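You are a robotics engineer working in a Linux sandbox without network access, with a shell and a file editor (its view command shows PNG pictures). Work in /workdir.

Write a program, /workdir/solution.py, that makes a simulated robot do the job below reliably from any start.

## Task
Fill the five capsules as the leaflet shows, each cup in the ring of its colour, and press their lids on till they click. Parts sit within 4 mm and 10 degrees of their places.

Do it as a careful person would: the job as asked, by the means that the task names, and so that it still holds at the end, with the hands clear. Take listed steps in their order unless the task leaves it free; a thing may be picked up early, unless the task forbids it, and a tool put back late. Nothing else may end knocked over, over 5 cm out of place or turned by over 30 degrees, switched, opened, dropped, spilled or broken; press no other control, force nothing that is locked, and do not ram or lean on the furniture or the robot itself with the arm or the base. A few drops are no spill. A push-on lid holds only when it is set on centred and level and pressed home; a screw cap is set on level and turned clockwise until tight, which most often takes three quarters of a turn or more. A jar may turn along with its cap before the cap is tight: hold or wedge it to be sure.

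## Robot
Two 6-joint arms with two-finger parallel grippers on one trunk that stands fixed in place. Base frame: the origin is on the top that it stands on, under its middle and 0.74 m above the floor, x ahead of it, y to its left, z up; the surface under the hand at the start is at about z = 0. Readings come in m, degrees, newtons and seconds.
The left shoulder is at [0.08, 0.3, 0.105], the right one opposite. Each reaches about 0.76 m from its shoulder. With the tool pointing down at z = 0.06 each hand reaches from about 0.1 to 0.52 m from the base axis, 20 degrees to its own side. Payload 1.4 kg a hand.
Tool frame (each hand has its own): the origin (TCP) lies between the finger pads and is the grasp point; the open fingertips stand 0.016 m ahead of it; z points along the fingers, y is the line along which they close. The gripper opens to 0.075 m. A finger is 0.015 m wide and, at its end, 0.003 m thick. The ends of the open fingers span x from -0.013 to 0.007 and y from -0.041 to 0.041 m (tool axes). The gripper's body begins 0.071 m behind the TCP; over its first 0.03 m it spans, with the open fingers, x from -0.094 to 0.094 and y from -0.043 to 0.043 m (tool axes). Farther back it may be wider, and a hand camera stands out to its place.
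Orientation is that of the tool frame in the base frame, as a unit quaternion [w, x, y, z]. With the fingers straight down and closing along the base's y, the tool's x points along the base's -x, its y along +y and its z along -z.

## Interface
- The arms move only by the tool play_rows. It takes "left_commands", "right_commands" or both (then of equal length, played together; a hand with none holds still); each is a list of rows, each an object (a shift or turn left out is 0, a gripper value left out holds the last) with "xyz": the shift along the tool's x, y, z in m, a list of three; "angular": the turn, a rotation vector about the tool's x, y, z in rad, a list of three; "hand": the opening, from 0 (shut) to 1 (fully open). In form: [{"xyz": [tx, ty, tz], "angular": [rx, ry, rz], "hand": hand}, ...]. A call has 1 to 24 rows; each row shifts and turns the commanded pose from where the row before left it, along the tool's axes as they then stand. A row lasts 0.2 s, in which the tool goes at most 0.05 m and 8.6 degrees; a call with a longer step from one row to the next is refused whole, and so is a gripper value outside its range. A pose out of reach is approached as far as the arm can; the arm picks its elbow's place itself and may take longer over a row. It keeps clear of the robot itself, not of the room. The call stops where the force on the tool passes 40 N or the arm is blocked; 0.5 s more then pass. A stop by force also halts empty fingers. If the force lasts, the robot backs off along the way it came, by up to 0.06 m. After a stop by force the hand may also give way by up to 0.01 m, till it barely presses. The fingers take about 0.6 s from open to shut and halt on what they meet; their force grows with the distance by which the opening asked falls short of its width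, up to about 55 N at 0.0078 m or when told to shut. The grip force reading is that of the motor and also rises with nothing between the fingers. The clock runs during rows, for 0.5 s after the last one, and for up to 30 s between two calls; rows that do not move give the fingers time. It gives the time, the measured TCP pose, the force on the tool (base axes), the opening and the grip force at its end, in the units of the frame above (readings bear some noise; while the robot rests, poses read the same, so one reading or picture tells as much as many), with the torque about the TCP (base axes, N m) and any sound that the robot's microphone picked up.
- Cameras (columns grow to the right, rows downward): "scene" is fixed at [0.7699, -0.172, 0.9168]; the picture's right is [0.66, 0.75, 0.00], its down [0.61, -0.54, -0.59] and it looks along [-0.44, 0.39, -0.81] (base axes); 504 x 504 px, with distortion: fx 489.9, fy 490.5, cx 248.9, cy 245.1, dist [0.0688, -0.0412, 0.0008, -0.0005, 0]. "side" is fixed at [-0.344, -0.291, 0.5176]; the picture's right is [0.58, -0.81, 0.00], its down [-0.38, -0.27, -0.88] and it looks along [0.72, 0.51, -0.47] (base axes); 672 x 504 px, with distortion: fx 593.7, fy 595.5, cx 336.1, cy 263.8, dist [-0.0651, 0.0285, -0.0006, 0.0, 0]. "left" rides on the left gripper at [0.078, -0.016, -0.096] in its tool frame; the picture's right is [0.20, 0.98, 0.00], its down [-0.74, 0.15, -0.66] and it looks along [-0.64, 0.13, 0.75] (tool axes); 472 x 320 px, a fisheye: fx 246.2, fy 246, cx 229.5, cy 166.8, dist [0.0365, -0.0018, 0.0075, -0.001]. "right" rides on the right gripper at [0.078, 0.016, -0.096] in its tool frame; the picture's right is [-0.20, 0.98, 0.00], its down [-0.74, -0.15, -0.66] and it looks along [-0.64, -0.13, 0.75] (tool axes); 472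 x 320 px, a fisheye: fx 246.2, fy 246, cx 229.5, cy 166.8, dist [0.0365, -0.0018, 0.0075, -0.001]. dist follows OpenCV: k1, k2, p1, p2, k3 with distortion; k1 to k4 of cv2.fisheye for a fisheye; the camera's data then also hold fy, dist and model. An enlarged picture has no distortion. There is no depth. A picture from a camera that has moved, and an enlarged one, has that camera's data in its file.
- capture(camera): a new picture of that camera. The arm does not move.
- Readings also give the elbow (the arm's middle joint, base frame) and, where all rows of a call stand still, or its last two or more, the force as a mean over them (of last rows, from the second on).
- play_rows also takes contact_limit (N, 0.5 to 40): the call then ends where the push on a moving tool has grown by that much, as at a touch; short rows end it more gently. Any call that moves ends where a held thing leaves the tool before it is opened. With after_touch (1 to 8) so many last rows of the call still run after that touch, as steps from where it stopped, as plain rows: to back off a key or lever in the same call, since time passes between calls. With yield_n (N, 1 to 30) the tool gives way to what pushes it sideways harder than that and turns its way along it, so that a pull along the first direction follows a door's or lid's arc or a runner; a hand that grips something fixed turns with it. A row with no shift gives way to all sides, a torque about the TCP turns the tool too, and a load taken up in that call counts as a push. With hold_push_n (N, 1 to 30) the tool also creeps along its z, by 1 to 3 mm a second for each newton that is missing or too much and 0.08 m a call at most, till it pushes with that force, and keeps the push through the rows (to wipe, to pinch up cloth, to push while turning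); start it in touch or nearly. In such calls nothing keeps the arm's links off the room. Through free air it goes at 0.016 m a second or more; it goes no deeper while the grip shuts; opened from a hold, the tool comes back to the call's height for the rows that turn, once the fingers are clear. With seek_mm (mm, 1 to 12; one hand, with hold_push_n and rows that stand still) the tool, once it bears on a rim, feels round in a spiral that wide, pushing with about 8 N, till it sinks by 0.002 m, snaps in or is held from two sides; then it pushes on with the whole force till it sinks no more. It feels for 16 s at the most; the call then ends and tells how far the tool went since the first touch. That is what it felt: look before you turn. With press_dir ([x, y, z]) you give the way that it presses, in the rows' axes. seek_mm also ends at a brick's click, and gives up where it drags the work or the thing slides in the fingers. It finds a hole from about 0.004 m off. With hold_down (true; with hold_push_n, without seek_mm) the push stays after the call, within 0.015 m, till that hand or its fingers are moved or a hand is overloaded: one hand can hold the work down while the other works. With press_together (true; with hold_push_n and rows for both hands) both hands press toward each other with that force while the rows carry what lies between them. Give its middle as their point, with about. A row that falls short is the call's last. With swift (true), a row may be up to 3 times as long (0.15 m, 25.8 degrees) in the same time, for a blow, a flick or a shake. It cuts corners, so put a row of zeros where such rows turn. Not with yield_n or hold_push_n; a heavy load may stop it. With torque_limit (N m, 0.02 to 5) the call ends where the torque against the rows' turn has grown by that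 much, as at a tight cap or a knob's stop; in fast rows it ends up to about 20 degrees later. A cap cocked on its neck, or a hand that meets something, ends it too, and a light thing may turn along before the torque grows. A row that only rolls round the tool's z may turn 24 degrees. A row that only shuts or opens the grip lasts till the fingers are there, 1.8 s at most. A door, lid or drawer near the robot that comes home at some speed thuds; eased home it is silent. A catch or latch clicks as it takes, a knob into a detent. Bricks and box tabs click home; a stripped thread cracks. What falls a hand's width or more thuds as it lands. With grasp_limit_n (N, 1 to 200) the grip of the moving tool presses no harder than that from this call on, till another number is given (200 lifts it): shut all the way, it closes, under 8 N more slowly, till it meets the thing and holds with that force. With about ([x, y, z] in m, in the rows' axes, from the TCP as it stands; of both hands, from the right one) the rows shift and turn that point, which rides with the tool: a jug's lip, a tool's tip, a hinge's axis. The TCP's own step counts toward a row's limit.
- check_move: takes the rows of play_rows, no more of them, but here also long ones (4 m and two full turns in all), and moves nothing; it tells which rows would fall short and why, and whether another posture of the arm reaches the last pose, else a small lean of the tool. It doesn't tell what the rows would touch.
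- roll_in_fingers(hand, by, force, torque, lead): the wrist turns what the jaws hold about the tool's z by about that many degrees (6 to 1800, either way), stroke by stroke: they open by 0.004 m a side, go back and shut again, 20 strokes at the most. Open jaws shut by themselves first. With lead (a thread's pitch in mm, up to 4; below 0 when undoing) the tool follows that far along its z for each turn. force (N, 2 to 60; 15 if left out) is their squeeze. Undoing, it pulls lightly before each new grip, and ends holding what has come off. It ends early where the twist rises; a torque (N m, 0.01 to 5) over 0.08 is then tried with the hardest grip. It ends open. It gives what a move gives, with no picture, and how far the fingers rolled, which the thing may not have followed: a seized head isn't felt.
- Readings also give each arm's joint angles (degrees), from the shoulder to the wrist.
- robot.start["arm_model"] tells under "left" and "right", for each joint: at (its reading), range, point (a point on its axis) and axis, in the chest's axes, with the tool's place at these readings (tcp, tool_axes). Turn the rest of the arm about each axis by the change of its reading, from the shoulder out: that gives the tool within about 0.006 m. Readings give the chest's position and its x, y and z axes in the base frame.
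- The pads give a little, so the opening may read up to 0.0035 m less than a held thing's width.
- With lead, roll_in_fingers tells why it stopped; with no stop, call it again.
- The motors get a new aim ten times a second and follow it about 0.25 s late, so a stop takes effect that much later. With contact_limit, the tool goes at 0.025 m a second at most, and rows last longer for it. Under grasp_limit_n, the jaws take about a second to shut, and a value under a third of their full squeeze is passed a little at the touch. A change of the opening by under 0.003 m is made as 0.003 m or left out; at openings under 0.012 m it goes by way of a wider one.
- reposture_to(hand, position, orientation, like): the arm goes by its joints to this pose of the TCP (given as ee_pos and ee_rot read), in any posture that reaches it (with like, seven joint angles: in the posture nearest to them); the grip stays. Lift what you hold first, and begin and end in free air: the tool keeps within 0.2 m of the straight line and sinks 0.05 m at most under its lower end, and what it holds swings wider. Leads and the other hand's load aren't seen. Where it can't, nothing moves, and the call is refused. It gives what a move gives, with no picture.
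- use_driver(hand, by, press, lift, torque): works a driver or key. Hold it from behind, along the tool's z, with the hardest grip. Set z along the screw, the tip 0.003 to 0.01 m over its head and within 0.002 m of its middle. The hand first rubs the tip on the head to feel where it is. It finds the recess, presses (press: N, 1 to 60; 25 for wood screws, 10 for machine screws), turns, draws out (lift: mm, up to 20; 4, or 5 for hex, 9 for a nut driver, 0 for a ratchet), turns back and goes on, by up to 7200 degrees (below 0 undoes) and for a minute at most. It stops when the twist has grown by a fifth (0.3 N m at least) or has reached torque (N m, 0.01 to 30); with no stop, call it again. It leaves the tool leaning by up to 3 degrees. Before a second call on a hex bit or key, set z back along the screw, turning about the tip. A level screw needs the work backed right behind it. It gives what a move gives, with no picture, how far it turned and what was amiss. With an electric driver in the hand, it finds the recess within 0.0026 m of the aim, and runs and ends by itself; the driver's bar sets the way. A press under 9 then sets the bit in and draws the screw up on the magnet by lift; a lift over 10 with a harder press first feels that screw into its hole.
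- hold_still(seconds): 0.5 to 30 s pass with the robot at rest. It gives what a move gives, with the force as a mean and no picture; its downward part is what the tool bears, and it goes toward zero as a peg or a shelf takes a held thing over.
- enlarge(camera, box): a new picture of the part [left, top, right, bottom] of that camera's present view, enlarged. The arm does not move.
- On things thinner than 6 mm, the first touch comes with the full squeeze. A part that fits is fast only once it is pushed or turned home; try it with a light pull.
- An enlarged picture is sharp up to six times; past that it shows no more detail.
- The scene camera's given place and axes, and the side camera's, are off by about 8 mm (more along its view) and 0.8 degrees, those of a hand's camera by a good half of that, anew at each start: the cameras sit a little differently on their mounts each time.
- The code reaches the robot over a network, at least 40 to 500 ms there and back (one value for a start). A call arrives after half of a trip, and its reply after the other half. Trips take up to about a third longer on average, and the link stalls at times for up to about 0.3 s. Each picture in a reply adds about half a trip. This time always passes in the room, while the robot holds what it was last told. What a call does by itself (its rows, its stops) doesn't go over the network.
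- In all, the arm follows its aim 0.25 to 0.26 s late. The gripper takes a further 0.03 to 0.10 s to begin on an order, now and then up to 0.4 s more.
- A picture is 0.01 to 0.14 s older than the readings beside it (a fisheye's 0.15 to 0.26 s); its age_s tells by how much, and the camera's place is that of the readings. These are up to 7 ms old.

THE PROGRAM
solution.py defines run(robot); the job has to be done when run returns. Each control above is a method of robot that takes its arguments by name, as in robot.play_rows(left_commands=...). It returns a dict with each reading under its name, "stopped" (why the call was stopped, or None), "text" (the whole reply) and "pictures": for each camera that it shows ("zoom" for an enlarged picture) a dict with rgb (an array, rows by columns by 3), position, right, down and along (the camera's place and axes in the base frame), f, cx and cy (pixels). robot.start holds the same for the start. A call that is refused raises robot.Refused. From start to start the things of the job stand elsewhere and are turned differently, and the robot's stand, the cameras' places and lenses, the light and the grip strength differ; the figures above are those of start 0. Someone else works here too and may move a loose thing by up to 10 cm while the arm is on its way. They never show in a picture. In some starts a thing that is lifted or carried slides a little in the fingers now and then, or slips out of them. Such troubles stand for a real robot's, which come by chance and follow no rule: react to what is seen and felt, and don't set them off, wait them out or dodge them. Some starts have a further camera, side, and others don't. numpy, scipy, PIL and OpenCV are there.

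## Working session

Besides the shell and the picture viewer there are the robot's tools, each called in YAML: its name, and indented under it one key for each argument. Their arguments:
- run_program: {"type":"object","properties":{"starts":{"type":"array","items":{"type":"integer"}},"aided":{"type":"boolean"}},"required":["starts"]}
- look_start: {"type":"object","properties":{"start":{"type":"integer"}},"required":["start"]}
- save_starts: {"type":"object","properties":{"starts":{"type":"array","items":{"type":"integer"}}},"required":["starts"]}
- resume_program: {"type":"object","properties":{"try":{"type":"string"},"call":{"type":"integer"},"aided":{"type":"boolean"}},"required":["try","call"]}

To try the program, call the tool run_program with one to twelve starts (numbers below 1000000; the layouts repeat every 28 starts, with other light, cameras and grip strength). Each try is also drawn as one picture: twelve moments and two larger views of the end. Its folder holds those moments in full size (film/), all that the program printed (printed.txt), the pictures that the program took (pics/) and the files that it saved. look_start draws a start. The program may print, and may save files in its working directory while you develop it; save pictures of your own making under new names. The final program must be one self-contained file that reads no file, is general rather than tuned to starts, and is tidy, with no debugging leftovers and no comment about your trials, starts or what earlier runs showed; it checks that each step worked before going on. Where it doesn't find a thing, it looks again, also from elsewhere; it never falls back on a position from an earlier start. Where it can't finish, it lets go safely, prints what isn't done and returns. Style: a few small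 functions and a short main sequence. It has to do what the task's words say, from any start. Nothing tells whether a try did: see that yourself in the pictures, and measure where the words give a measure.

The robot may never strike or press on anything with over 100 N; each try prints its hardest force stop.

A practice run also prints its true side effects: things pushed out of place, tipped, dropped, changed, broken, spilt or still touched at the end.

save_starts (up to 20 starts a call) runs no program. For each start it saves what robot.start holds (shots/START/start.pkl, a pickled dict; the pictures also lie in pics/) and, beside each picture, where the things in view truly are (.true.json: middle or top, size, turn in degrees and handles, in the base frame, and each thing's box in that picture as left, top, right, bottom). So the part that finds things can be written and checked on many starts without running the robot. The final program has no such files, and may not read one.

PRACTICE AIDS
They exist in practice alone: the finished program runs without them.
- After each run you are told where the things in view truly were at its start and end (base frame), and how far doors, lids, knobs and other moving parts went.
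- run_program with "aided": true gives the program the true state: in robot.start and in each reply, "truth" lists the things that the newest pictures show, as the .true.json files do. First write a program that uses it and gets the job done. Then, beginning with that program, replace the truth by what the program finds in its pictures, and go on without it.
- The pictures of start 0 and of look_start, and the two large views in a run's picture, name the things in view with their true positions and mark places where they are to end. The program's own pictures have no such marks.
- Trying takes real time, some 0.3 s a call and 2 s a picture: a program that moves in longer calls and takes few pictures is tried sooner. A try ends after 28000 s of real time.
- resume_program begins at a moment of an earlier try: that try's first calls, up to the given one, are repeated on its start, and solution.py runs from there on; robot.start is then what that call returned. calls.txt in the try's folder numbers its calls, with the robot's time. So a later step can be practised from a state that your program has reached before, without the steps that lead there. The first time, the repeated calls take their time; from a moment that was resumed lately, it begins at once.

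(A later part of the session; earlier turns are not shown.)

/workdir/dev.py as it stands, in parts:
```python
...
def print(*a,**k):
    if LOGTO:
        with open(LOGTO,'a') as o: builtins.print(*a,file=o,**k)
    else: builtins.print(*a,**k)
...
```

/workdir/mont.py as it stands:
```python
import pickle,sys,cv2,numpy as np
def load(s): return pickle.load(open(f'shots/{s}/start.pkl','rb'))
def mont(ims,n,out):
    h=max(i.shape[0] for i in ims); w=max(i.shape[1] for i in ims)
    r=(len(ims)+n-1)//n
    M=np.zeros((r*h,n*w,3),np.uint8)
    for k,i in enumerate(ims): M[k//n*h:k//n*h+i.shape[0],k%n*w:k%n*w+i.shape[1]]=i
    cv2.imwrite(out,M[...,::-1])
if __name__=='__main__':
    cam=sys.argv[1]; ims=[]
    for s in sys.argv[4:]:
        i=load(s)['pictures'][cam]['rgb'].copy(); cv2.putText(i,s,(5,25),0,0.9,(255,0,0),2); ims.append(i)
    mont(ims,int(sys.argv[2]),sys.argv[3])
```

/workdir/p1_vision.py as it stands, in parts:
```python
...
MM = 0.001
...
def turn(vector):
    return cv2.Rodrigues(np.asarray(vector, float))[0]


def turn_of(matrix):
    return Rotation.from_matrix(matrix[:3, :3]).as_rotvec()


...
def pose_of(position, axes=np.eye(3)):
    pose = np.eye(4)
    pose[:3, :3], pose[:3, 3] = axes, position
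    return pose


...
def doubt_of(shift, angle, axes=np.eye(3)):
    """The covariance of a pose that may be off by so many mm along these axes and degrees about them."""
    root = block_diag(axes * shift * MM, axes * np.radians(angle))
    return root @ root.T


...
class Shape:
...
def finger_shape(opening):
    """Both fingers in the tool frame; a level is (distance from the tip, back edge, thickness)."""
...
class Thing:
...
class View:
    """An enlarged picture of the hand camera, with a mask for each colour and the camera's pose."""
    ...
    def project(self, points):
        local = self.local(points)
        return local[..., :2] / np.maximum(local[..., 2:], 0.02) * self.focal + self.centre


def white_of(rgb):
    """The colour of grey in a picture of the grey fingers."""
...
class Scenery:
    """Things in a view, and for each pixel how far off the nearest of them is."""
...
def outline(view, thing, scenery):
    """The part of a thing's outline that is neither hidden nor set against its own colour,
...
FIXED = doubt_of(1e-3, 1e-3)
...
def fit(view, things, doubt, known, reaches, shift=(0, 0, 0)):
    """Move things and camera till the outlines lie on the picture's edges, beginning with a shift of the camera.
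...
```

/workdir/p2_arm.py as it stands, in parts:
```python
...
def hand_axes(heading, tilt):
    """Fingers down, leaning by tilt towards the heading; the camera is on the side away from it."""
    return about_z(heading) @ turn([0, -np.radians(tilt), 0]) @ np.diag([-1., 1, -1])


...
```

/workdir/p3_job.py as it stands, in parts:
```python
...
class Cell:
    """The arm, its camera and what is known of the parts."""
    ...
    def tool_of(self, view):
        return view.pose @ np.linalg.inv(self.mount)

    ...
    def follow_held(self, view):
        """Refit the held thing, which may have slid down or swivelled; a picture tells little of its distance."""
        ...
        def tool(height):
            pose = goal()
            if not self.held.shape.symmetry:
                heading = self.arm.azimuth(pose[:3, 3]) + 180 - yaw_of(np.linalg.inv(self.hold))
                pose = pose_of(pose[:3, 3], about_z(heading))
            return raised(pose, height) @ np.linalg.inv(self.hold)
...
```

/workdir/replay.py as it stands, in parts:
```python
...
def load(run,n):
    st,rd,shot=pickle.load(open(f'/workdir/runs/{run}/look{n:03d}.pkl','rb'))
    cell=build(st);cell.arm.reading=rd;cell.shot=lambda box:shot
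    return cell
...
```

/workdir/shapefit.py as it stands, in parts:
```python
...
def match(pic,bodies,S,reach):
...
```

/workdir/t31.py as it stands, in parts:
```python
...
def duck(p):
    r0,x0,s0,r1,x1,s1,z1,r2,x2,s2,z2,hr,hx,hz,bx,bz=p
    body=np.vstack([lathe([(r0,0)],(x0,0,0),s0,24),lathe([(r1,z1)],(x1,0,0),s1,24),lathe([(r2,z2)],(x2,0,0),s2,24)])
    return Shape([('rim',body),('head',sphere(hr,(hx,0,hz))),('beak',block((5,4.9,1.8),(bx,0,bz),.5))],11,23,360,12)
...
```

```bash
cd /workdir && cat p2_arm.py p4_main.py
```

```text
# ---------------------------------------------------------------- the arm

def hand_axes(heading, tilt):
    """Fingers down, leaning by tilt towards the heading; the camera is on the side away from it."""
    return about_z(heading) @ turn([0, -np.radians(tilt), 0]) @ np.diag([-1., 1, -1])


def reposture(robot, hand, pose, reading):
    orientation = np.roll(Rotation.from_matrix(pose[:3, :3]).as_quat(), 1)
    return robot.reposture_to(hand=hand, position=pose[:3, 3].tolist(), orientation=orientation.tolist(),
                              like=reading[f'{hand}_joint angles'])


def park_right_arm(robot):
    """If the idle arm is turned in towards the work, draw it back and then turn it straight ahead."""
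    shoulder = np.array(robot.start['arm_model']['right']['point'][0]) * (1, 1, 0)
    azimuth = bearing(robot.start['right_ee_pos'] - shoulder)
    for heading in (azimuth, 0) if azimuth > 5 else ():
        with suppress(robot.Refused):
            pose = pose_of(shoulder + about_z(heading) @ (0.225, 0, 0.135), hand_axes(heading, 0))
            reposture(robot, 'right', pose, robot.start)


def likeness(poses, others):
    a, b = (np.array([np.r_[p[:3, 3] / 0.35, p[:3, :3].ravel() / 2.5] for p in group]) for group in (poses, others))
    return np.exp(-((a[:, None] - b) ** 2).sum(2))


class Arm:
    """The left arm, moved in the frame of the fitted parts; it learns how far its readings are off that frame."""
    JOINTS = [0, 1, 3, 4, 5, 6]
    STICTION = np.radians([0.47, 1.35, 1.1, 1.1, 1.05, 0.8])    # by which each joint trails its command
    SCATTER = np.radians([0.15, 0.15, 0.22, 0.15, 0.13, 0.13])  # with which it comes to rest
    STIFFNESS = np.array([80, 80, 80, 10, 10, 10])            # N m per rad
    SLACK = np.radians([5, 5, 39, 5, 5, 8])                   # kept from the joints' ends and a stretched elbow

    def __init__(self, robot):
        model, chest = robot.start['arm_model']['left'], np.array(robot.start['chest position'])
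        self.robot, self.reading = robot, robot.start
        self.rest = np.radians(model['at'])[self.JOINTS]
        self.limits = np.radians(model['range'])[self.JOINTS].T
        self.points = np.array(model['point'])[self.JOINTS] + chest
        self.axes = np.array([axis / np.linalg.norm(axis) for axis in np.array(model['axis'])[self.JOINTS]])
        self.rest_pose = pose_of(model['tcp'] + chest, turn(turn_of(np.array(model['tool_axes']).T)))
        self.command = self.goal = self.read_pose()
        self.lag, self.sag = self.STICTION.copy(), np.zeros(6)
        self.backlash, self.slop = np.zeros(6), np.zeros(6)   # the gears' play, and where in it each joint stands
        self.seen_at, self.errors, self.weights = [], [], None
        self.clicked = False

    def read_pose(self):
        w, x, y, z = self.reading['left_ee_rot']
        return pose_of(self.reading['left_ee_pos'], Rotation.from_quat([x, y, z, w]).as_matrix())

    def motors(self):
        return self.inverse(self.read_pose(), np.radians(self.reading['left_joint angles'])[self.JOINTS])[0]

    def joints(self):
        return self.motors() + self.slop

    def with_slop(self, read_pose):
        return nudged(read_pose, self.forward(self.motors())[1] @ self.slop)

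    @property
    def pose(self):
        return nudged(self.with_slop(self.read_pose()), self.error_at(self.goal))

    @property
    def opening(self):
        return self.reading['left_opening']

    def learn(self, true_pose):
        self.goal = true_pose
        self.seen_at.append(true_pose)
        self.errors.append(difference(true_pose, self.with_slop(self.read_pose())))
        kernel = 1 + likeness(self.seen_at, self.seen_at)
        self.weights = np.linalg.solve(kernel + 0.02 * np.eye(len(kernel)), self.errors)

    def error_at(self, pose):
        """A smooth fit to all errors seen so far, which passes through the last one."""
        if not self.errors:
            return np.zeros(6)
        alike = likeness([pose, self.seen_at[-1]], self.seen_at)
        there, last = (1 + alike) @ self.weights
        return there + (self.errors[-1] - last) * alike[0, -1] ** 6

    def as_read(self, pose):
        return nudged(pose, -self.error_at(pose))

    def forward(self, joints):
        """The tool's pose and its Jacobian."""
        chain, axes, points = np.eye(4), [], []
        for axis, point, angle in zip(self.axes, self.points, joints - self.rest):
            axes.append(chain[:3, :3] @ axis)
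            points.append(placed(chain, point))
            chain = chain @ nudged(np.eye(4), np.r_[0, 0, 0, axis * angle], point)
        pose = chain @ self.rest_pose
        return pose, np.c_[np.cross(axes, pose[:3, 3] - points), axes].T

    def inverse(self, pose, joints):
        """The joints that come nearest to a pose, and by how much they miss it."""
        scale = np.array([1, 1, 1, 0.2, 0.2, 0.2])
        for _ in range(30):
            reached, jacobian = self.forward(joints)
            miss, jacobian = difference(pose, reached) * scale, jacobian * scale[:, None]
            if np.linalg.norm(miss) < 1e-5:
                break
            step = np.linalg.solve(jacobian.T @ jacobian + 1e-5 * np.eye(6), jacobian.T @ miss)
            joints = np.clip(joints + step * min(1, 0.4 / np.abs(step).max()), *self.limits)
        return joints, np.linalg.norm(miss)

    def reaches(self, pose):
        joints, miss = self.inverse(self.as_read(pose), self.rest)
        slack = np.minimum(joints - self.limits[0], self.limits[1] - joints)
        return miss < MM and np.all(slack > self.SLACK)

    def azimuth(self, position):
        return bearing(position - self.points[0])

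    def within_reach(self, pose):
        """The pose, leant outward as far as the arm needs to get there."""
        axis = about_z(self.azimuth(pose[:3, 3])) @ [0, -1, 0]
        for lean in range(0, 40, 3):
            leant = nudged(pose, np.r_[0, 0, 0, axis * np.radians(lean)])
            if self.reaches(leant):
                return leant
        raise Trouble('that is out of reach')

    def play(self, commands):
        """Take the commanded pose through these poses, then let the arm come to rest."""
        rows = []
        for command in commands:
            step = difference(command, self.command)
            count = steps_for(step, 0.045, 8)
            for _ in range(count):
                shift, angular = step.reshape(2, 3) @ self.command[:3, :3] / count
                rows.append({'xyz': shift.tolist(), 'angular': angular.tolist()})
                self.command = nudged(self.command, step / count)
        for first in range(0, len(rows), 24):
            self.send(rows[first:first + 24])

    def send(self, rows, **options):
        try:
            self.reading = self.robot.play_rows(left_commands=rows, **options)
        except self.robot.Refused as refusal:
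            self.halt(str(refusal))
        self.clicked |= 'snap' in self.reading['text'] or 'click' in self.reading['text']
        if self.reading['stopped'] or 'out of reach' in self.reading['text']:
            self.halt(self.reading['stopped'] or "the arm can't get there")

    def halt(self, reason):
        self.command = self.read_pose()
        self.anchor()
        raise Trouble(reason)

    def anchor(self):
        """Make the place where the arm stands its commanded one; rows alone let the command drift."""
        here = self.forward(self.motors() + self.sag)[0]
        with suppress(self.robot.Refused):
            self.reading = reposture(self.robot, 'left', here, self.reading)
            self.command = here

    def follow(self, path, free=True):
        """Go through these joint angles, commanding each joint ahead by as much as it trails, then slacken."""
        start, way, commands = self.joints(), np.zeros(6), []
        for joints, after in zip([start] + path, path):
            way = np.where(np.abs(after - joints) > np.radians(0.02), np.sign(after - joints), way)
            commands += [] if commands else [joints + 0.7 * way * self.lag]
            commands.append(after + way * (self.lag + self.backlash / 2))
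        commands += [commands[-1], commands[-1], path[-1]]
        self.play([self.forward(np.clip(joints + self.sag, *self.limits))[0] for joints in commands])
        linked = start if len(path) == 1 else path[-1] - way * np.minimum(np.abs(path[-1] - path[-3:][0]), 0.02)
        self.slop = np.clip(linked - self.motors(), -self.backlash / 2, self.backlash / 2)
        if free:
            short = np.clip(path[-1] + way * self.backlash / 2 - self.motors(), -0.015, 0.015) * np.abs(way)
            self.sag += 0.15 * short
            self.lag = np.clip(self.lag + 0.1 * short * way, self.STICTION / 2, self.STICTION * 2)

    def go(self, *goals, pace=0.03, free=True):
        """Move along straight lines; free is false if the hand may meet something."""
        path, here = [self.joints()], self.with_slop(self.read_pose())
        for goal in goals:
            step = difference(self.as_read(goal), here)
            count = steps_for(step, pace, 6)
            for share in [*np.arange(1, count) / count, *([1 - 0.3 / count] if goal is goals[-1] else []), 1]:
                path.append(self.inverse(nudged(here, step * share), path[-1])[0])
            here = nudged(here, step)
        self.goal = goals[-1]
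        self.follow(path[1:], free)

    def trim(self, goal, free=True):
        """A small move; joints that would add more scatter than they mend are left where they stick."""
        joints, miss = self.joints(), weighed(goal, difference(goal, self.pose))
        jacobian, options = weighed(goal, self.forward(joints)[1]), []
        for used in itertools.product((0, 1), repeat=6):
            step = np.linalg.lstsq(jacobian * used, miss, rcond=1e-6)[0]
            scatter = np.sum((jacobian * self.SCATTER * used) ** 2)
            options.append((np.sum((jacobian @ step - miss) ** 2) + scatter, step))
        self.goal = goal
        step = min(options, key=lambda option: option[0])[1]
        count = steps_for(miss * (1, 1, 1, 0, 0, 0), 0.003, 1)
        if step.any():
            self.follow([joints + step * (k + 1) / count for k in range(count)], free)

    def settle(self, goal, tolerance):
        """Go to a pose near by, and trim till the readings say that the arm is there."""
        if distance(goal, self.pose) > 5 * MM:
            self.go(goal, pace=0.01)
        for _ in range(4):
            if distance(goal, self.pose) > tolerance:
                self.trim(goal)

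    def press(self, pose, point, forces):
        """Stand at a pose and bear straight down on a point, with one of these forces after the other."""
        joints = self.inverse(self.as_read(pose), self.joints())[0]
        torque = self.forward(joints)[1].T @ np.r_[0, 0, -1, np.cross(point - pose[:3, 3], [0, 0, -1])]
        lead = self.sag + np.sign(torque) * self.lag * (0, 1, 1, 0, 0, 0)
        self.goal = pose
        self.play([self.forward(joints + lead + torque * force / self.STIFFNESS)[0] for force in forces])

    def grip(self, opening, force=20):
        self.send([{'hand': float(min(opening / FULL_OPENING, 1))}, {}], grasp_limit_n=force)

    def ease_grip(self):
        """A tight grip would kick the held thing as it opens."""
        for force in (6, 3, 1):
            self.grip(0, force)


def steps_for(step, shift, degrees):
    return max(1, int(np.ceil(max(np.linalg.norm(step[:3]) / shift, np.degrees(np.linalg.norm(step[3:])) / degrees))))


def weighed(tool, step):
    """A step of the tool as a shift at the fingertips, its height and its turn counting less."""
    shift = step[:3] + np.cross(step[3:], 0.02 * tool[:3, 2], axis=0)
    return np.diag([1, 1, 0.6, 0.03, 0.03, 0.02]) @ np.concatenate([shift, step[3:]])


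def distance(tool, other):
    return np.linalg.norm(weighed(tool, difference(tool, other)))


STEPS = {set_cup: 'the cup is not in its ring', put_toy: 'the toy is not in',
         close_capsule: 'the lid is not pressed on'}


def run(robot):
    cell, to_do = Cell(robot), {colour: list(STEPS) for colour in LEAFLET}
    try:
        park_right_arm(robot)
        cell.calibrate()
        cell.survey()
        fill_capsules(cell, to_do)
    except Trouble as trouble:
        print(f'Stopped: {trouble}')
    with suppress(Trouble):
        cell.travel(cell.around_shoulder(30, TRAVEL_HEIGHT))
    cell.faults += [f'{colour} capsule: {STEPS[step]}' for colour, steps in to_do.items() for step in steps]
    print('Not done: ' + '; '.join(cell.faults) if cell.faults else 'All five capsules are filled and closed.')
```

```bash
cd /workdir && cat main.py && echo ------- && cat main_job.py && echo ------ && cat dev.py dbg.py && ls runs | tail -30
```

```text
_run=run;_attempt=attempt;_survey=Cell.survey
def attempt(cell,step,c):
    ok=_attempt(cell,step,c);truth(cell);save(cell,'%s %s %s'%(step.__name__,c,ok));return ok
def survey(cell):
    global CELL;CELL=cell
    truth(cell);_survey(cell);dump(cell);save(cell,'survey');print(np.degrees(cell.arm.backlash).round(2).tolist())
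Cell.survey=survey

def tr(cell,*w):
    T=cell.robot.truth;T=T['things'] if isinstance(T,dict) else T
    return next((np.r_[np.array(x['centre'])*1e3,x['yaw'],x['tilt']] for x in T if all(q in x['name'] for q in w)),np.full(5,np.nan))
def run(robot):
    global LOGTO;LOGTO='log.txt'
    R=Spy(robot);cell=Cell(R);park_right_arm(R);cell.calibrate();cell.survey();arm=cell.arm
    duck=cell.toys['green'];cup=cell.rings['green']
    for k in range(3):
        try:
            cell.pick(duck,lambda:pose_of(cup.position+(0,0,CUP_FLOOR),about_z(yaw_of(duck.place))));break
        except Trouble: cell.recover()
    home=arm.pose.copy();b0=tr(cell,'duck');ax=about_z(yaw_of(home));tip=placed(home,np.array([0,0,.013]))
    Arm.grip=_grip
    arm.ease_grip();arm.grip(.029,1)
    out={}
    for k in range(36):
      try:
        v=('A','E','Ar','Er')[k%4];roll=np.radians(9)*(1 if k%8<4 else -1)*(len(v)-1)
        b=tr(cell,'duck')
        if b[4]>5 or np.linalg.norm((b-b0)[:3])>15 or abs(wrapped(b[3]-b0[3]))>25: builtins.print('lost',b);break
        t=nudged(home,np.r_[(b-b0)[:2]*MM,0,0,0,0]);t=nudged(t,np.r_[0,0,0,ax[:,0]*roll],tip+np.r_[(b-b0)[:2]*MM,0])
        arm.go(t,pace=.01)
        for j in range(2):
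            if distance(t,arm.pose)>1*MM: arm.trim(t)
        arm.grip(0,15);o0=arm.opening;g=tr(cell,'duck')
        arm.go(raised(home,.0135),pace=.01)
        arm.grip(0,6);arm.grip(0,1)
        o1=arm.opening;f1=arm.reading['left_grip_force'];p=tr(cell,'duck');m=p;f2=0
        if v[0]=='E': arm.grip(o1+.001,1);m=tr(cell,'duck');f2=arm.reading['left_grip_force']
        o2=arm.opening
        arm.grip(o1+.0032,1);o3=arm.opening;q=tr(cell,'duck')
        arm.grip(.029,1)
        d=(q-p)[:3]@ax
        print('DROP',v,'roll %d op %.1f %.1f %.1f %.1f f%.1f %.1f'%(np.degrees(roll),o0*1e3,o1*1e3,o2*1e3,o3*1e3,f1,f2),'d %.1f %.1f %.1f'%tuple(d),'tilt',g[4],p[4],q[4],'dyaw',q[3]-p[3],'mz',m[2]-q[2])
        out.setdefault(v,[]).append(int(round(float(np.hypot(*d[:2])))))
      except Trouble as e:
        print('TROUBLE',e);arm.grip(.029,1)
    builtins.print({v:''.join(map(str,sorted(out[v]))) for v in out})
-------
_run=run;_attempt=attempt;_survey=Cell.survey
def attempt(cell,step,c):
    ok=_attempt(cell,step,c);truth(cell);save(cell,'%s %s %s'%(step.__name__,c,ok));return ok
def survey(cell):
    global CELL;CELL=cell
    truth(cell);_survey(cell);dump(cell);save(cell,'survey');print(np.degrees(cell.arm.backlash).round(2).tolist())
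Cell.survey=survey
def run(robot):
    global LOGTO;LOGTO='log.txt'
    _run(Spy(robot));truth(CELL);verdict(CELL);builtins.print('faults',CELL.faults)
------

# ================= dev harness
import pickle, os, time, builtins
def print(*a,**k):
    if LOGTO:
        with open(LOGTO,'a') as o: builtins.print(*a,file=o,**k)
    else: builtins.print(*a,**k)
LOGTO=None
def DEBUG(*a): print('  ',*a)
np.set_printoptions(precision=1,suppress=True,linewidth=200)
U=np.array([1e3]*3+[57.3]*3)
class Spy:
    def __init__(s,robot): s.__dict__.update(r=robot,n=0,last=None)
    def __getattr__(s,k):
        f=getattr(s.r,k)
        if k in('start','Refused'): return f
        def g(**a):
            s.n+=1;r=f(**a)
            with open('log.pkl','ab') as o: pickle.dump((s.n,k,a,{q:x for q,x in r.items() if q!='pictures'}),o)
            if k=='enlarge': s.zoom=r['pictures']['zoom']
            if r.get('truth'): s.truth=r['truth']
            if k not in('enlarge','capture'):
                s.last=r
                extra=[l for l in r['text'].split('\n') if not l.startswith(('left_','right_','chest','time','left joints','right joints'))]
                if r['stopped'] or any(w in r['text'].lower() for w in('sound','click','thud','heard')): print('  [%d] TEXT'%s.n,extra)
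            return r
        return g
_look=Cell.look
def look(s,*a,**k):
    t0=time.process_time();goal=s.arm.goal;pre=s.arm.pose;was={t:t.pose is not None for t in s.things}
    st=state(s);v=_look(s,*a,**k);n=s.robot.n
    pickle.dump((st,{k:x for k,x in s.arm.reading.items() if k!='pictures'},s.robot.zoom),open('look%03d.pkl'%n,'wb'))
    inv=s.seen_in(v)
    print(' [%d] look %.1fs miss'%(n,time.process_time()-t0),difference(goal,s.arm.pose)*U,'jump',difference(s.arm.pose,pre)*U,
      ('hold %s m%.2f'%(np.r_[s.hold[:3,3]*1e3,(s.held.pose[:2,2])*57.3],s.held.match) if s.held else ''),
      ' '.join(('+' if t.pose is not None else '-')+t.name for t in s.things if was[t]!=(t.pose is not None)),
      ' '.join('%s?%.2f'%(t.name,t.match) for t in inv if t.match<.45 and t.shown>.4))
    cv2.imwrite('L%03d.jpg'%n,overlay(v,s.standing()+([s.held] if s.held else []))[...,::-1])
    return v
Cell.look=look
_grip=Arm.grip
def grip(s,o,*a):
    _grip(s,o,*a);print(' [%d] grip %.1f -> %.1f mm, %.1f N'%(s.robot.n,o*1e3,s.opening*1e3,s.reading['left_grip_force']))
Arm.grip=grip
def state(cell):
    return pickle.dumps(dict(cell={k:v for k,v in cell.__dict__.items() if k not in('robot','arm','things','rings','cups','toys','lids','held','lid_of')},lid_of={c:cell.things.index(l) for c,l in cell.lid_of.items()},arm={k:v for k,v in cell.arm.__dict__.items() if k not in('reading','robot')},
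      things=[{k:v for k,v in t.__dict__.items() if k!='shape'} for t in cell.things],held=cell.things.index(cell.held) if cell.held else None))
def save(cell,tag):
    open('state%03d.pkl'%cell.robot.n,'wb').write(state(cell))
    print('== %s: call %d, t=%.0f'%(tag,cell.robot.n,cell.arm.reading['time']))
def build(st):
    d=pickle.loads(st)
    class R: start=pickle.load(open('/workdir/shots/1/start.pkl','rb'))
    cell=Cell(R);cell.__dict__.update(d['cell']);cell.arm.__dict__.update(d['arm'])
    for t,e in zip(cell.things,d['things']): t.__dict__.update(e)
    cell.lid_of={c:cell.things[i] for c,i in d.get('lid_of',{}).items()}
    cell.held=None if d['held'] is None else cell.things[d['held']]
    return cell
def restore(robot,run,n):
    cell=build(open('/workdir/runs/%s/state%03d.pkl'%(run,n),'rb').read())
    cell.robot=cell.arm.robot=Spy(robot);cell.robot.n=n
    cell.arm.reading=cell.robot.hold_still(seconds=0.5)
    if cell.arm.lag.ndim>1: cell.arm.lag=Arm.STICTION.copy();cell.arm.sag=np.zeros(6);cell.arm.anchor()
    return cell
def dump(cell):
    if cell.rings['green'].pose is None: return
    R=about_z(cell.holder_yaw());o=cell.rings['pink'].position-R@[0,.032,0]
    print('MAP yaw %.1f'%cell.holder_yaw(),'; '.join('%s %s'%(t.name,'?' if t.pose is None else str(((t.position-o)@R)[:2]*1e3)+(' %.0f'%wrapped(yaw_of(t.pose)-cell.holder_yaw()) if t.shape.symmetry else '')) for t in cell.things))

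_trim=Arm.trim
def trim(s,goal,*a,**k):
    b=difference(goal,s.pose)*U;_trim(s,goal,*a,**k)
    if VERBOSE: print('      trim',b[:3],'->',difference(goal,s.pose)*U)
Arm.trim=trim
VERBOSE=False

def true(cell,name):
    t=cell.robot.capture(camera='scene')['truth'];t=t['things'] if isinstance(t,dict) else t
    t=[x for x in t if name in x['name']]
    if not t:
        t=cell.robot.capture(camera='left')['truth'];t=t['things'] if isinstance(t,dict) else t;t=[x for x in t if name in x['name']]
    return np.array([*np.array(t[0]['centre'])*1e3,t[0]['yaw'],t[0]['tilt']]) if t else np.full(5,np.nan)

def truth(cell,names=None,tag=''):
    r=cell.robot.capture(camera='scene');t=r.get('truth')
    if not t: return
    t=t['things'] if isinstance(t,dict) else t
    old=getattr(cell.robot,'_t',None) if False else TRUE.get('t')
    key=lambda x:(x['name'],tuple(x['centre']),round(x.get('yaw',0)),x.get('tilt'))
    seen=TRUE.setdefault('seen',set());new=[x for x in t if key(x) not in seen];first=not seen;seen.update(map(key,t))
    if not first: print('   TRUE',tag,'; '.join('%s %s y%.0f t%s'%(x['name'].replace(' capsule',''),np.array(x['centre'])*1e3,x.get('yaw',0),x.get('tilt')) for x in new))
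TRUE={}
_inspect=Cell.inspect
def inspect(s,t,goal):
    r=_inspect(s,t,goal);print('   inspect',t.name,r,'m%.2f s%.2f'%(t.match,t.shown));return r
Cell.inspect=inspect
_inspect_toy=Cell.inspect_toy
def inspect_toy(s,t,c,goal):
    r=_inspect_toy(s,t,c,goal);print('   inspect',t.name,r,'m%.2f s%.2f'%(1,1));return r
Cell.inspect_toy=inspect_toy
_recover=Cell.recover
def recover(s):
    print('TROUBLE call',s.robot.n,'held',s.held and s.held.name,'tool',s.arm.pose[:3,3]*1e3,'opening',s.arm.opening)
    save(s,'trouble');_recover(s);truth(s,tag='after trouble')
Cell.recover=recover
def verdict(cell):
    t=cell.robot.capture(camera='scene').get('truth')
    if not t: return
    t=t['things'] if isinstance(t,dict) else t
    print('END',' '.join('%s%s'%(x['name'].replace(' capsule','').replace(' ','_'),(np.array(x['centre'])*1e3).astype(int).tolist()) for x in t if 'lid' in x['name']).replace(', ',','))
_release=Cell.release
def release(s,gap,pose,support):
    t=s.held;est=difference(t.pose,pose)*U
    T=getattr(s.robot,'truth',None) if 'truth' in s.robot.__dict__ else None
    if T:
        T=T['things'] if isinstance(T,dict) else T
        T=[x for x in T if t.name.split()[-1] in x['name'] and t.name.split()[0] in x['name']]
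        T=sorted(T,key=lambda x:-x['centre'][2])[:1]
    print('   release',t.name,'est',est,'true',['%s y%.0f t%s'%(np.array(x['centre'])*1e3,x.get('yaw',0),x.get('tilt')) for x in T or []])
    _release(s,gap,pose,support)
Cell.release=release
def overlay(view, things, rgb=None):
    I=np.clip(255*view.image**.75,0,255).astype(np.uint8).copy()
    things=[t for t in things if t.pose is not None and in_view(view,t)]
    near=Scenery(view,things)
    for t in things:
        for e,P,n in outline(view,t,near):
            for u in view.project(P): cv2.circle(I,tuple(u.round().astype(int)),1,(0,255,255),-1)
        u=view.project(t.position); cv2.putText(I,'%d'%(100*t.match),tuple(u.round().astype(int)),0,0.45,(0,0,0),3); cv2.putText(I,'%d'%(100*t.match),tuple(u.round().astype(int)),0,0.45,(255,255,255),1)
    cv2.drawContours(I,cv2.findContours(np.uint8(view.hand<1),cv2.RETR_LIST,cv2.CHAIN_APPROX_SIMPLE)[0],-1,(255,0,255),1)
    return I

def tilt_of(pose):
    return np.degrees(np.arccos(np.clip(pose[2, 2], -1, 1)))
042_start52
043_start54
043_start55
043_start56
043_start57
043_start59
043_start60
043_start61
043_start62
043_start63
043_start64
043_start65
043_start66
044_start61
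045_start52
045_start54
045_start56
045_start60
045_start61
045_start62
045_start65
045_start66
046_start54
046_start55
046_start56
046_start57
046_start60
046_start61
046_start62
046_start66
```

```bash
cd /workdir && ls runs/046_start*/ | head -30; f=$(ls -d runs/046_start* | head -1); head -40 $f/printed.txt; cat replay.py | head -60
```

```text
runs/046_start54/:
L013.jpg
L015.jpg
L017.jpg
L019.jpg
L021.jpg
L023.jpg
L025.jpg
L027.jpg
L035.jpg
L037.jpg
L039.jpg
L041.jpg
L043.jpg
L045.jpg
L047.jpg
L049.jpg
L053.jpg
L056.jpg
L058.jpg
L064.jpg
L068.jpg
L070.jpg
L072.jpg
calls.txt
film
film.png
log.pkl
log.txt
look013.pkl
{'A': '000000111', 'E': '000000011', 'Ar': '011122223', 'Er': '1111124'}
import sys,glob
exec(''.join(open(f).read() for f in('p1_vision.py','p2_arm.py','p3_job.py','dbg.py','dev.py')))
from mont import mont
def load(run,n):
    st,rd,shot=pickle.load(open(f'/workdir/runs/{run}/look{n:03d}.pkl','rb'))
    cell=build(st);cell.arm.reading=rd;cell.shot=lambda box:shot
    return cell
def relook(run,n):
    cell=load(run,n);return cell,_look(cell)
if __name__=='__main__':
    ims=[]
    for a in sys.argv[1:]:
        run,n=a.split(':');cell,v=relook(run,int(n));ims.append(overlay(v,cell.things))
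        print(a,[(t.name,round(float(t.match),2),round(float(t.shown),2)) for t in cell.things if t.pose is not None and in_view(v,t)])
    mont(ims,min(3,len(ims)),'v/a.png')
```

```bash
cd /workdir && export OMP_NUM_THREADS=1; grep -h -A0 "release duck" runs/0{36,37,38,39,40,41,42,44}_start*/log.txt | head -80; cat gr.py | head -40
```

```text
   release duck est [-0.  -0.7 14.1 -0.2 -0.1 -0.1] true ['[437. 166.  57.] y-137 t1']
--
   release duck est [ 0.1 -0.4 13.6  0.4 -0.3 -0.3] true ['[437. 165.  52.] y-135 t1']
--
   release duck est [ 0.3 -0.2 14.2  0.9  0.1 -0.9] true ['[437. 165.  53.] y-133 t1']
--
   release duck est [ 0.5  0.4 13.2  0.4 -0.  -0.1] true ['[436. 164.  52.] y-135 t1']
--
   release duck est [ 0.7  0.  14.2  0.7 -0.2 -0.5] true ['[437. 167.  56.] y-134 t2']
--
   release duck est [ 0.2 -0.5 13.5 -0.  -0.1 -1.3] true ['[437. 167.  54.] y-137 t1']
--
   release duck est [ 0.1 -0.1 13.1  0.2  0.3 -0.9] true ['[437. 166.  57.] y-135 t4']
--
   release duck est [ 0.2 -0.1 14.2  0.4 -0.3 -0.1] true ['[436. 166.  58.] y-135 t1']
--
   release duck est [-0.2 -0.1 14.4 -0.1 -0.   0.1] true ['[438. 167.  58.] y-135 t2']
--
   release duck est [ 0.4  0.  13.3  0.2 -0.1  0.1] true ['[437. 165.  57.] y-135 t1']
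--
   release duck est [-0.2 -0.4 13.5 -0.1  0.2  1.2] true ['[437. 166.  57.] y-134 t1']
--
   release duck est [ 0.2 -0.4 13.6  0.4 -0.2 -0.1] true ['[438. 166.  57.] y-135 t2']
--
   release duck est [ 0.   0.4 12.8  0.1  0.1  0.2] true ['[438. 167.  56.] y-134 t4']
--
   release duck est [ 0.3  0.3 13.6  0.1  0.  -0.8] true ['[437. 165.  57.] y-136 t3']
--
   release duck est [ 0.8 -0.5 12.5 -0.1 -0.1  0. ] true ['[438. 166.  56.] y-136 t2']
--
   release duck est [-0.3 -0.1 12.3  0.1 -0.  -0.9] true ['[438. 167.  55.] y-135 t3']
--
   release duck est [ 0.4  0.5 12.5  0.2  0.4 -0.6] true ['[438. 165.  56.] y-135 t1']
--
   release duck est [-0.2 -0.3 12.9 -0.1 -0.1 -0.1] true ['[438. 166.  56.] y-136 t3']
--
   release duck est [ 0.2  0.3 12.5  0.6 -0.2 -1.1] true ['[437. 167.  56.] y-127 t3']
--
   release duck est [ 0.4 -0.2 13.   0.1 -0.4 -0. ] true ['[438. 165.  57.] y-137 t1']
--
   release duck est [-0.8  0.  12.7 -0.2  0.6  0.7] true ['[438. 167.  56.] y-135 t2']
import sys,glob,re
for d in sorted(sum((glob.glob('runs/%s_*'%a) for a in sys.argv[1].split(',')),[])):
    L=open(d+'/log.txt').read().split('\n')
    for i,l in enumerate(L):
        m=re.match(r'\s+release (%s)'%sys.argv[2],l)
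        if m:
            g=[re.search(r'grip ([\d.]+) -> ([\d.]+) mm, ([-\d.]+)',q).groups() for q in L[:i+2] if '] grip' in q][-int(sys.argv[3]):]
            print(d[5:].replace('start',''),m.group(1),' | '.join('%s>%s %sN'%x for x in g))grep: runs/041_start*/log.txt: No such file or directory
grep: runs/044_start*/log.txt: No such file or directory
```

```bash
cd /workdir && export OMP_NUM_THREADS=1; cat mz.py cm.py; python mz.py 043_start61 246 264 1 330; ls runs/043_start61/pics | sed -n 1,6p
```

```text
import sys,cv2,glob,os
from mont import mont
# mz.py RUN a b [step] [size]
run=sys.argv[1];a,b=int(sys.argv[2]),int(sys.argv[3]);st=int(sys.argv[4]) if len(sys.argv)>4 else 1;sz=int(sys.argv[5]) if len(sys.argv)>5 else 200
fs=[f for f in sorted(glob.glob(f'runs/{run}/pics/*_zoom.png')) if a<=int(os.path.basename(f)[:3])<=b][::st]
ims=[]
for f in fs:
    I=cv2.resize(cv2.imread(f)[...,::-1],(sz,sz),interpolation=cv2.INTER_AREA).copy();cv2.putText(I,os.path.basename(f)[:3],(3,16),0,0.55,(255,255,0),2);ims.append(I)
mont(ims,max(1,min(len(ims),1400//sz)),'v/a.png')
import sys,glob,os
run=sys.argv[1];c=[l.split() for l in open(f'runs/{run}/calls.txt')];e=[int(x[0]) for x in c if x[3]=='enlarge']
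p=[int(os.path.basename(f)[:3]) for f in sorted(glob.glob(f'runs/{run}/pics/*_zoom.png'))]
m=dict(zip(e,p));a,b=int(sys.argv[2]),int(sys.argv[3]);lo=min(k for k in m if m[k]>=a);hi=max(k for k in m if m[k]<=b)
print(len(e),len(p),'; '.join('%s %s%s'%(x[0],x[1],' PIC%d'%m[int(x[0])] if x[3]=='enlarge' else ' R' if x[3][0]=='r' else '') for x in c if lo<=int(x[0])<=hi))
000_left.json
000_left.png
000_right.json
000_right.png
000_scene.json
000_scene.png
```

View /workdir/v/a.png

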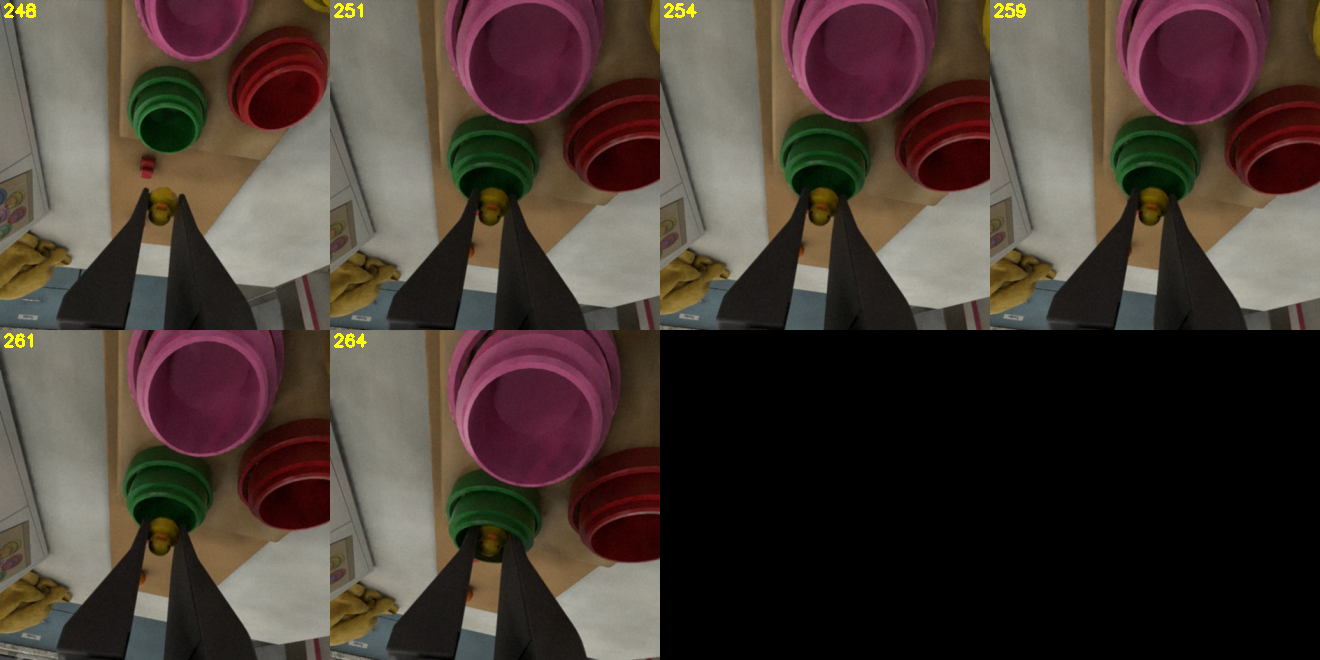

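```bash
cd /workdir && export OMP_NUM_THREADS=1; cat > t41.py <<'E'
import sys,glob,re,pickle
exec(''.join(open(f).read() for f in('p1_vision.py','p2_arm.py','p3_job.py','dbg.py','dev.py')))
for d in sorted(glob.glob('runs/03[4-9]_*')+glob.glob('runs/04[0-2]_*')):
    if not os.path.exists(d+'/log.txt'): continue
    L=open(d+'/log.txt').read().split('\n')
    i=[k for k,l in enumerate(L) if 'release duck' in l]
    if not i: continue
    i=i[0];ns=[int(re.match(r' \[(\d+)\]',l).group(1)) for l in L[:i] if '] look' in l][-9:]
    out=[]
    for n in ns:
        st,rd,shot=pickle.load(open(f'{d}/look{n:03d}.pkl','rb'));s=pickle.loads(st)
        if s['held'] is not None and s['things'][s['held']]['name']=='duck':
            h=s['cell']['hold'];out.append('%.1f'%np.degrees(np.arcsin(h[1,2])))
    print(d[5:],' '.join(out),'|',L[i].split('true')[1],[l.strip() for l in L[i:] if 'inspect duck' in l][:1])
E
python t41.py
```

```text
034_start25 0.7 -0.4 -0.9 -0.9 |  ['[437. 166.  59.] y-134 t2'] ['inspect duck [ 0.1 -2.7  0.   0.  -0.   1.3] m1.00 s1.00']
034_start26 0.2 -1.6 -1.5 |  ['[437. 166.  60.] y-135 t1'] ['inspect duck [-0.8 -1.8 -0.  -0.   0.   0.1] m1.00 s1.00']
034_start27 -0.4 -1.3 -1.9 |  ['[438. 167.  59.] y-132 t3'] ['inspect duck [ 1.  -1.8  0.  -0.   0.   3.5] m1.00 s1.00']
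034_start31 0.4 -1.6 -1.8 -1.9 -1.9 |  ['[437. 166.  59.] y-137 t0'] ['inspect duck [-0.4 -2.3  0.   0.  -0.  -1.7] m1.00 s1.00']
034_start33 0.4 -2.2 -3.0 -3.2 |  ['[438. 167.  58.] y-135 t1'] ['inspect duck [ 0.1 -0.5 -0.  -0.   0.   0.8] m1.00 s1.00']
034_start35 1.3 -1.2 -1.6 -1.6 |  ['[437. 167.  56.] y-135 t2'] ['inspect duck [-1.  -0.9  0.  -0.   0.  -0.1] m1.00 s1.00']
038_start32 -0.5 -2.2 -2.3 -2.3 |  ['[437. 166.  57.] y-137 t1'] ['inspect duck [-1.5 -2.2  0.   0.  -0.  -1.8] m1.00 s1.00']
038_start37 -0.7 -2.0 -2.0 -1.9 -1.9 |  ['[437. 165.  52.] y-135 t1'] ['inspect duck [-1.5 -1.9 -0.  -0.  -0.   1.4] m1.00 s1.00']
038_start39 0.6 -0.7 -1.2 -1.4 -1.4 |  ['[437. 165.  53.] y-133 t1'] ['inspect duck [-1.4 -2.8  0.  -0.   0.   0.1] m1.00 s1.00']
038_start42 1.5 -0.4 -0.5 -0.6 -0.6 |  ['[436. 164.  52.] y-135 t1'] ['inspect duck [inf inf inf inf inf inf] m1.00 s1.00']
038_start49 0.4 -1.2 -1.3 -0.8 -1.1 -1.1 -1.1 |  ['[437. 167.  56.] y-134 t2'] ['inspect duck [-0.6 -2.   0.   0.  -0.   1.9] m1.00 s1.00']
038_start50 0.1 -1.3 -1.1 -0.8 -0.8 -0.8 |  ['[437. 167.  54.] y-137 t1'] ['inspect duck [-1.5 -2.2 -0.   0.   0.  -1.6] m1.00 s1.00']
039_start28 -0.7 0.1 0.9 1.5 1.5 |  ['[437. 166.  57.] y-135 t4'] ['inspect duck [-0.8 -1.5  0.   0.   0.  -1.2] m1.00 s1.00']
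039_start29 1.3 -0.7 -0.9 -0.9 -0.9 |  ['[436. 166.  58.] y-135 t1'] ['inspect duck [-1.9 -2.   0.   0.  -0.  -0.7] m1.00 s1.00']
039_start34 0.9 -1.4 -1.6 -1.6 |  ['[438. 167.  58.] y-135 t2'] ['inspect duck [ 0.  -2.2  0.  -0.  -0.   1.6] m1.00 s1.00']
039_start36 0.7 -1.3 -2.5 -2.9 |  ['[437. 165.  57.] y-135 t1'] ['inspect duck [-1.6 -1.5  0.   0.  -0.   0.1] m1.00 s1.00']
039_start38 1.1 -1.5 -2.2 -2.6 -2.6 |  ['[437. 166.  57.] y-134 t1'] ['inspect duck [-1.2 -2.2  0.   0.  -0.   1.5] m1.00 s1.00']
039_start40 1.5 -0.0 -0.6 -0.9 -0.9 |  ['[438. 166.  57.] y-135 t2'] ['inspect duck [-0.2 -1.7  0.  -0.  -0.  -0.1] m1.00 s1.00']
039_start41 -0.2 -0.1 0.2 0.4 0.4 |  ['[438. 167.  56.] y-134 t4'] ['inspect duck [-0.7 -0.3 -0.  -0.   0.   0.1] m1.00 s1.00']
039_start44 0.3 -0.6 -0.6 -0.6 |  ['[437. 165.  57.] y-136 t3'] ['inspect duck [-0.6 -1.2 -0.  -0.   0.   0.9] m1.00 s1.00']
040_start34 0.7 -1.9 -1.9 -1.6 |  ['[438. 166.  56.] y-136 t2'] ['inspect duck [ 0.2 -2.3  0.   0.  -0.   0.3] m1.00 s1.00']
040_start45 0.3 -0.6 -0.9 -1.3 -1.3 |  ['[438. 167.  55.] y-135 t3'] ['inspect duck [-0.6 -1.1 -0.  -0.   0.   0.7] m1.00 s1.00']
040_start46 0.9 -1.6 -1.7 -1.8 -1.8 |  ['[438. 165.  56.] y-135 t1'] ['inspect duck [-1.5 -1.4  0.   0.  -0.   0.1] m1.00 s1.00']
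040_start47 0.5 -1.2 -1.6 -1.9 |  ['[438. 166.  56.] y-136 t3'] ['inspect duck [-0.4 -1.4  0.   0.  -0.   0. ] m1.00 s1.00']
040_start51 0.1 -0.3 -2.2 -2.9 -2.9 |  ['[437. 167.  56.] y-127 t3'] ['inspect duck [-1.2 -2.1  0.   0.   0.   6.7] m1.00 s1.00']
040_start52 -0.2 0.0 0.2 0.6 0.6 |  ['[438. 165.  57.] y-137 t1'] ['inspect duck [-1.2 -2.3  0.   0.  -0.  -1.8] m1.00 s1.00']
040_start53 0.3 -1.9 -2.6 -3.1 -3.1 |  ['[438. 167.  56.] y-135 t2'] ['inspect duck [-0.5 -2.5  0.  -0.  -0.  -0.1] m1.00 s1.00']
```

```bash
cd /workdir && export OMP_NUM_THREADS=1; cat runs/043_start61/pics/248_zoom.json; echo; ls runs/043_start61/pics | head -12; head -12 runs/043_start61/calls.txt; python cm.py 043_start61 235 270; python - <<'E'
import pickle
s=pickle.load(open('/workdir/shots/1/start.pkl','rb'))
p=s['pictures']['left'];print({k:v for k,v in p.items() if k!='rgb'},s['left_ee_pos'],s['left_ee_rot'])
E
```

```text
{"position": [0.3732, 0.0752, 0.1877], "right": [-0.8205, 0.5699, -0.0454], "down": [0.2394, 0.4148, 0.8779], "along": [0.5191, 0.7094, -0.4768], "f": 346.6, "cx": 232.5, "cy": 312.3, "age_s": 0.204}
000_left.json
000_left.png
000_right.json
000_right.png
000_scene.json
000_scene.png
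000_side.json
000_side.png
004_zoom.json
004_zoom.png
007_zoom.json
007_zoom.png
1 1.1 s reposture_to
2 2.1 s reposture_to
3 4.9 s play_rows
4 5.0 s enlarge
5 7.6 s play_rows
6 7.7 s enlarge
7 10.9 s play_rows
8 11.0 s enlarge
9 14.1 s play_rows
10 14.2 s enlarge
11 17.8 s play_rows
12 17.9 s enlarge
161 161 201 307.9 PIC236; 202 310.3; 203 312.1; 204 313.8; 205 315.4; 206 317.0; 207 317.2 PIC242; 208 319.1; 209 319.3 PIC244; 210 320.2 R; 211 323.7; 212 323.8 PIC248; 213 326.6; 214 328.3; 215 328.4 PIC251; 216 330.2; 217 331.9; 218 332.0 PIC254; 219 333.8; 220 335.5; 221 337.1; 222 338.7; 223 338.8 PIC259; 224 340.7; 225 340.8 PIC261; 226 343.7; 227 343.8 PIC264
{'position': array([0.3186, 0.2762, 0.2196]), 'right': array([-0.2082,  0.978 , -0.0161]), 'down': array([0.7468, 0.1695, 0.643 ]), 'along': array([ 0.6316,  0.1219, -0.7656]), 'f': 246.2, 'cx': 229.5, 'cy': 166.8, 'fy': 246.0, 'dist': array([ 0.0365, -0.0018,  0.0075, -0.001 ]), 'model': 'fisheye', 'age_s': 0.229} [0.3949, 0.2925, 0.1224] [-0.007, -0.004, 1.0, -0.009]
```

```bash
cd /workdir && ls runs/044_start61 runs/045_start61 | head -20; sed -n 245,275p runs/043_start61/calls.txt | cut -c1-200
```

```text
runs/044_start61:
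calls.txt
film
film.png
pics
printed.txt
solution.py

runs/045_start61:
L013.jpg
L015.jpg
L017.jpg
L019.jpg
L021.jpg
L029.jpg
L031.jpg
L033.jpg
L035.jpg
L037.jpg
L039.jpg
245 373.4 s play_rows
246 373.5 s enlarge
247 375.5 s play_rows
248 375.7 s enlarge
249 376.7 s reposture_to
250 380.3 s play_rows
251 380.4 s enlarge
252 383.4 s play_rows
253 385.0 s play_rows
254 385.1 s enlarge
255 387.0 s play_rows
256 388.6 s play_rows
257 388.8 s enlarge
258 392.1 s play_rows
259 392.2 s enlarge
260 393.5 s play_rows
261 394.5 s play_rows
262 396.0 s play_rows
263 397.1 s play_rows
264 399.3 s play_rows
265 400.5 s play_rows
266 401.7 s play_rows
267 404.0 s play_rows
268 406.4 s play_rows
269 406.6 s enlarge
270 407.9 s play_rows
271 408.7 s reposture_to
272 413.1 s play_rows
273 413.2 s enlarge
274 416.9 s play_rows
275 417.1 s enlarge
```

```bash
cd /workdir && export OMP_NUM_THREADS=1; cat > t42.py <<'E'
import sys,glob,re,pickle,json
exec(''.join(open(f).read() for f in('p1_vision.py','p2_arm.py','p3_job.py','dbg.py','dev.py')))
from mont import mont
def shot(run,n):
    j=json.load(open(f'runs/{run}/pics/{n:03d}_zoom.json'));j={k:np.array(v) for k,v in j.items()};j['f']=float(j['f'])
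    j['rgb']=cv2.imread(f'runs/{run}/pics/{n:03d}_zoom.png')[...,::-1].copy();return j
NOM=pose_of([0.078,-0.016,-0.096],turn(turn_of(np.array([[.2,.98,0],[-.74,.15,-.66],[-.64,.13,.75]]).T)))
def mk(run):
    class R: start=pickle.load(open('/workdir/shots/1/start.pkl','rb'))
    cell=Cell(R);s=shot(run,4);cell.white=white_of(s['rgb']);v=View(s,cell.white);v.pose=NOM.copy()
    tips = Thing('fingertips', 'dark', Shape(finger_shape(.0749).parts[::3], 0, 0), pose=np.eye(4))
    fit(v, [tips], block_diag(FIXED, doubt_of(8, 0.5)), [], (60, 60, 40, 40, 20, 20, 10, 10, 6, 4, 3, 3))
    cell.mount=v.pose;return cell
if __name__=='__main__':
  run='043_start61';cell=mk(run);duck=cell.toys['green'];cell.held=duck;cell.arm.reading={'left_opening':.0178}
  ims=[]
  for roll in (5,15,40):
    duck.shape=replace(duck.shape,roll=roll)
    for n in (244,248,251,254,259,261):
        v=View(shot(run,n),cell.white);tool=cell.tool_of(v)
        if n==244:
            tilt=np.degrees(np.arccos(-tool[2,2]));axes=hand_axes(180,tilt);cell.hold=np.linalg.inv(pose_of((duck.shape.grip-axes@(.8,0,16))*MM,axes))
        duck.pose=tool@cell.hold;cell.follow_held(v)
        print(roll,n,'roll %.1f m%.2f'%(np.degrees(np.arcsin(cell.hold[1,2])),duck.match),cell.hold[:3,3]*1e3,'yaw %.1f'%np.degrees(np.arcsin(cell.hold[1,0])))
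        if roll!=15:
            u=v.project(duck.position+(0,0,.012)).astype(int);c=lambda I:cv2.resize(I[u[1]-40:u[1]+40,u[0]-40:u[0]+40],(230,230),interpolation=cv2.INTER_CUBIC)
            I=c(np.clip(255*v.image**.6,0,255).astype(np.uint8))
            for e,P,nn in outline(v,duck,Scenery(v,[])):
                for q in (v.project(P)-u+40.5)*230/80-.5: cv2.circle(I,tuple(q.round().astype(int)),1,(0,255,255),-1)
            ims.append(I)
  mont(ims,6,'v/a.png')
E
python t42.py
```

```text
5 244 roll -4.9 m0.59 [ 3.3  0.4 19.7] yaw -0.0
5 248 roll -7.1 m0.59 [ 3.2  0.8 19.5] yaw -0.0
5 251 roll -7.6 m0.69 [ 3.1  0.9 19.4] yaw -0.0
5 254 roll -7.9 m0.74 [ 3.1  0.9 19.4] yaw -0.0
5 259 roll -8.0 m0.71 [ 3.1  1.  19.4] yaw -0.0
5 261 roll -7.9 m0.71 [ 3.1  1.  19.4] yaw -0.0
15 244 roll -7.1 m0.67 [ 3.3  0.9 19.6] yaw -0.0
15 248 roll -8.3 m0.61 [ 3.2  1.1 19.4] yaw -0.0
15 251 roll -8.3 m0.73 [ 3.1  1.1 19.3] yaw -0.0
15 254 roll -8.5 m0.73 [ 3.1  1.1 19.4] yaw -0.0
15 259 roll -8.4 m0.73 [ 3.1  1.1 19.4] yaw -0.0
15 261 roll -8.1 m0.73 [ 3.1  1.  19.4] yaw -0.0
40 244 roll -7.3 m0.66 [ 3.3  0.9 19.6] yaw -0.0
40 248 roll -8.6 m0.62 [ 3.2  1.2 19.4] yaw -0.0
40 251 roll -8.5 m0.73 [ 3.1  1.1 19.3] yaw -0.0
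40 254 roll -8.6 m0.73 [ 3.1  1.1 19.4] yaw -0.0
40 259 roll -8.4 m0.73 [ 3.1  1.1 19.4] yaw -0.0
40 261 roll -8.1 m0.73 [ 3.1  1.  19.4] yaw -0.0
```

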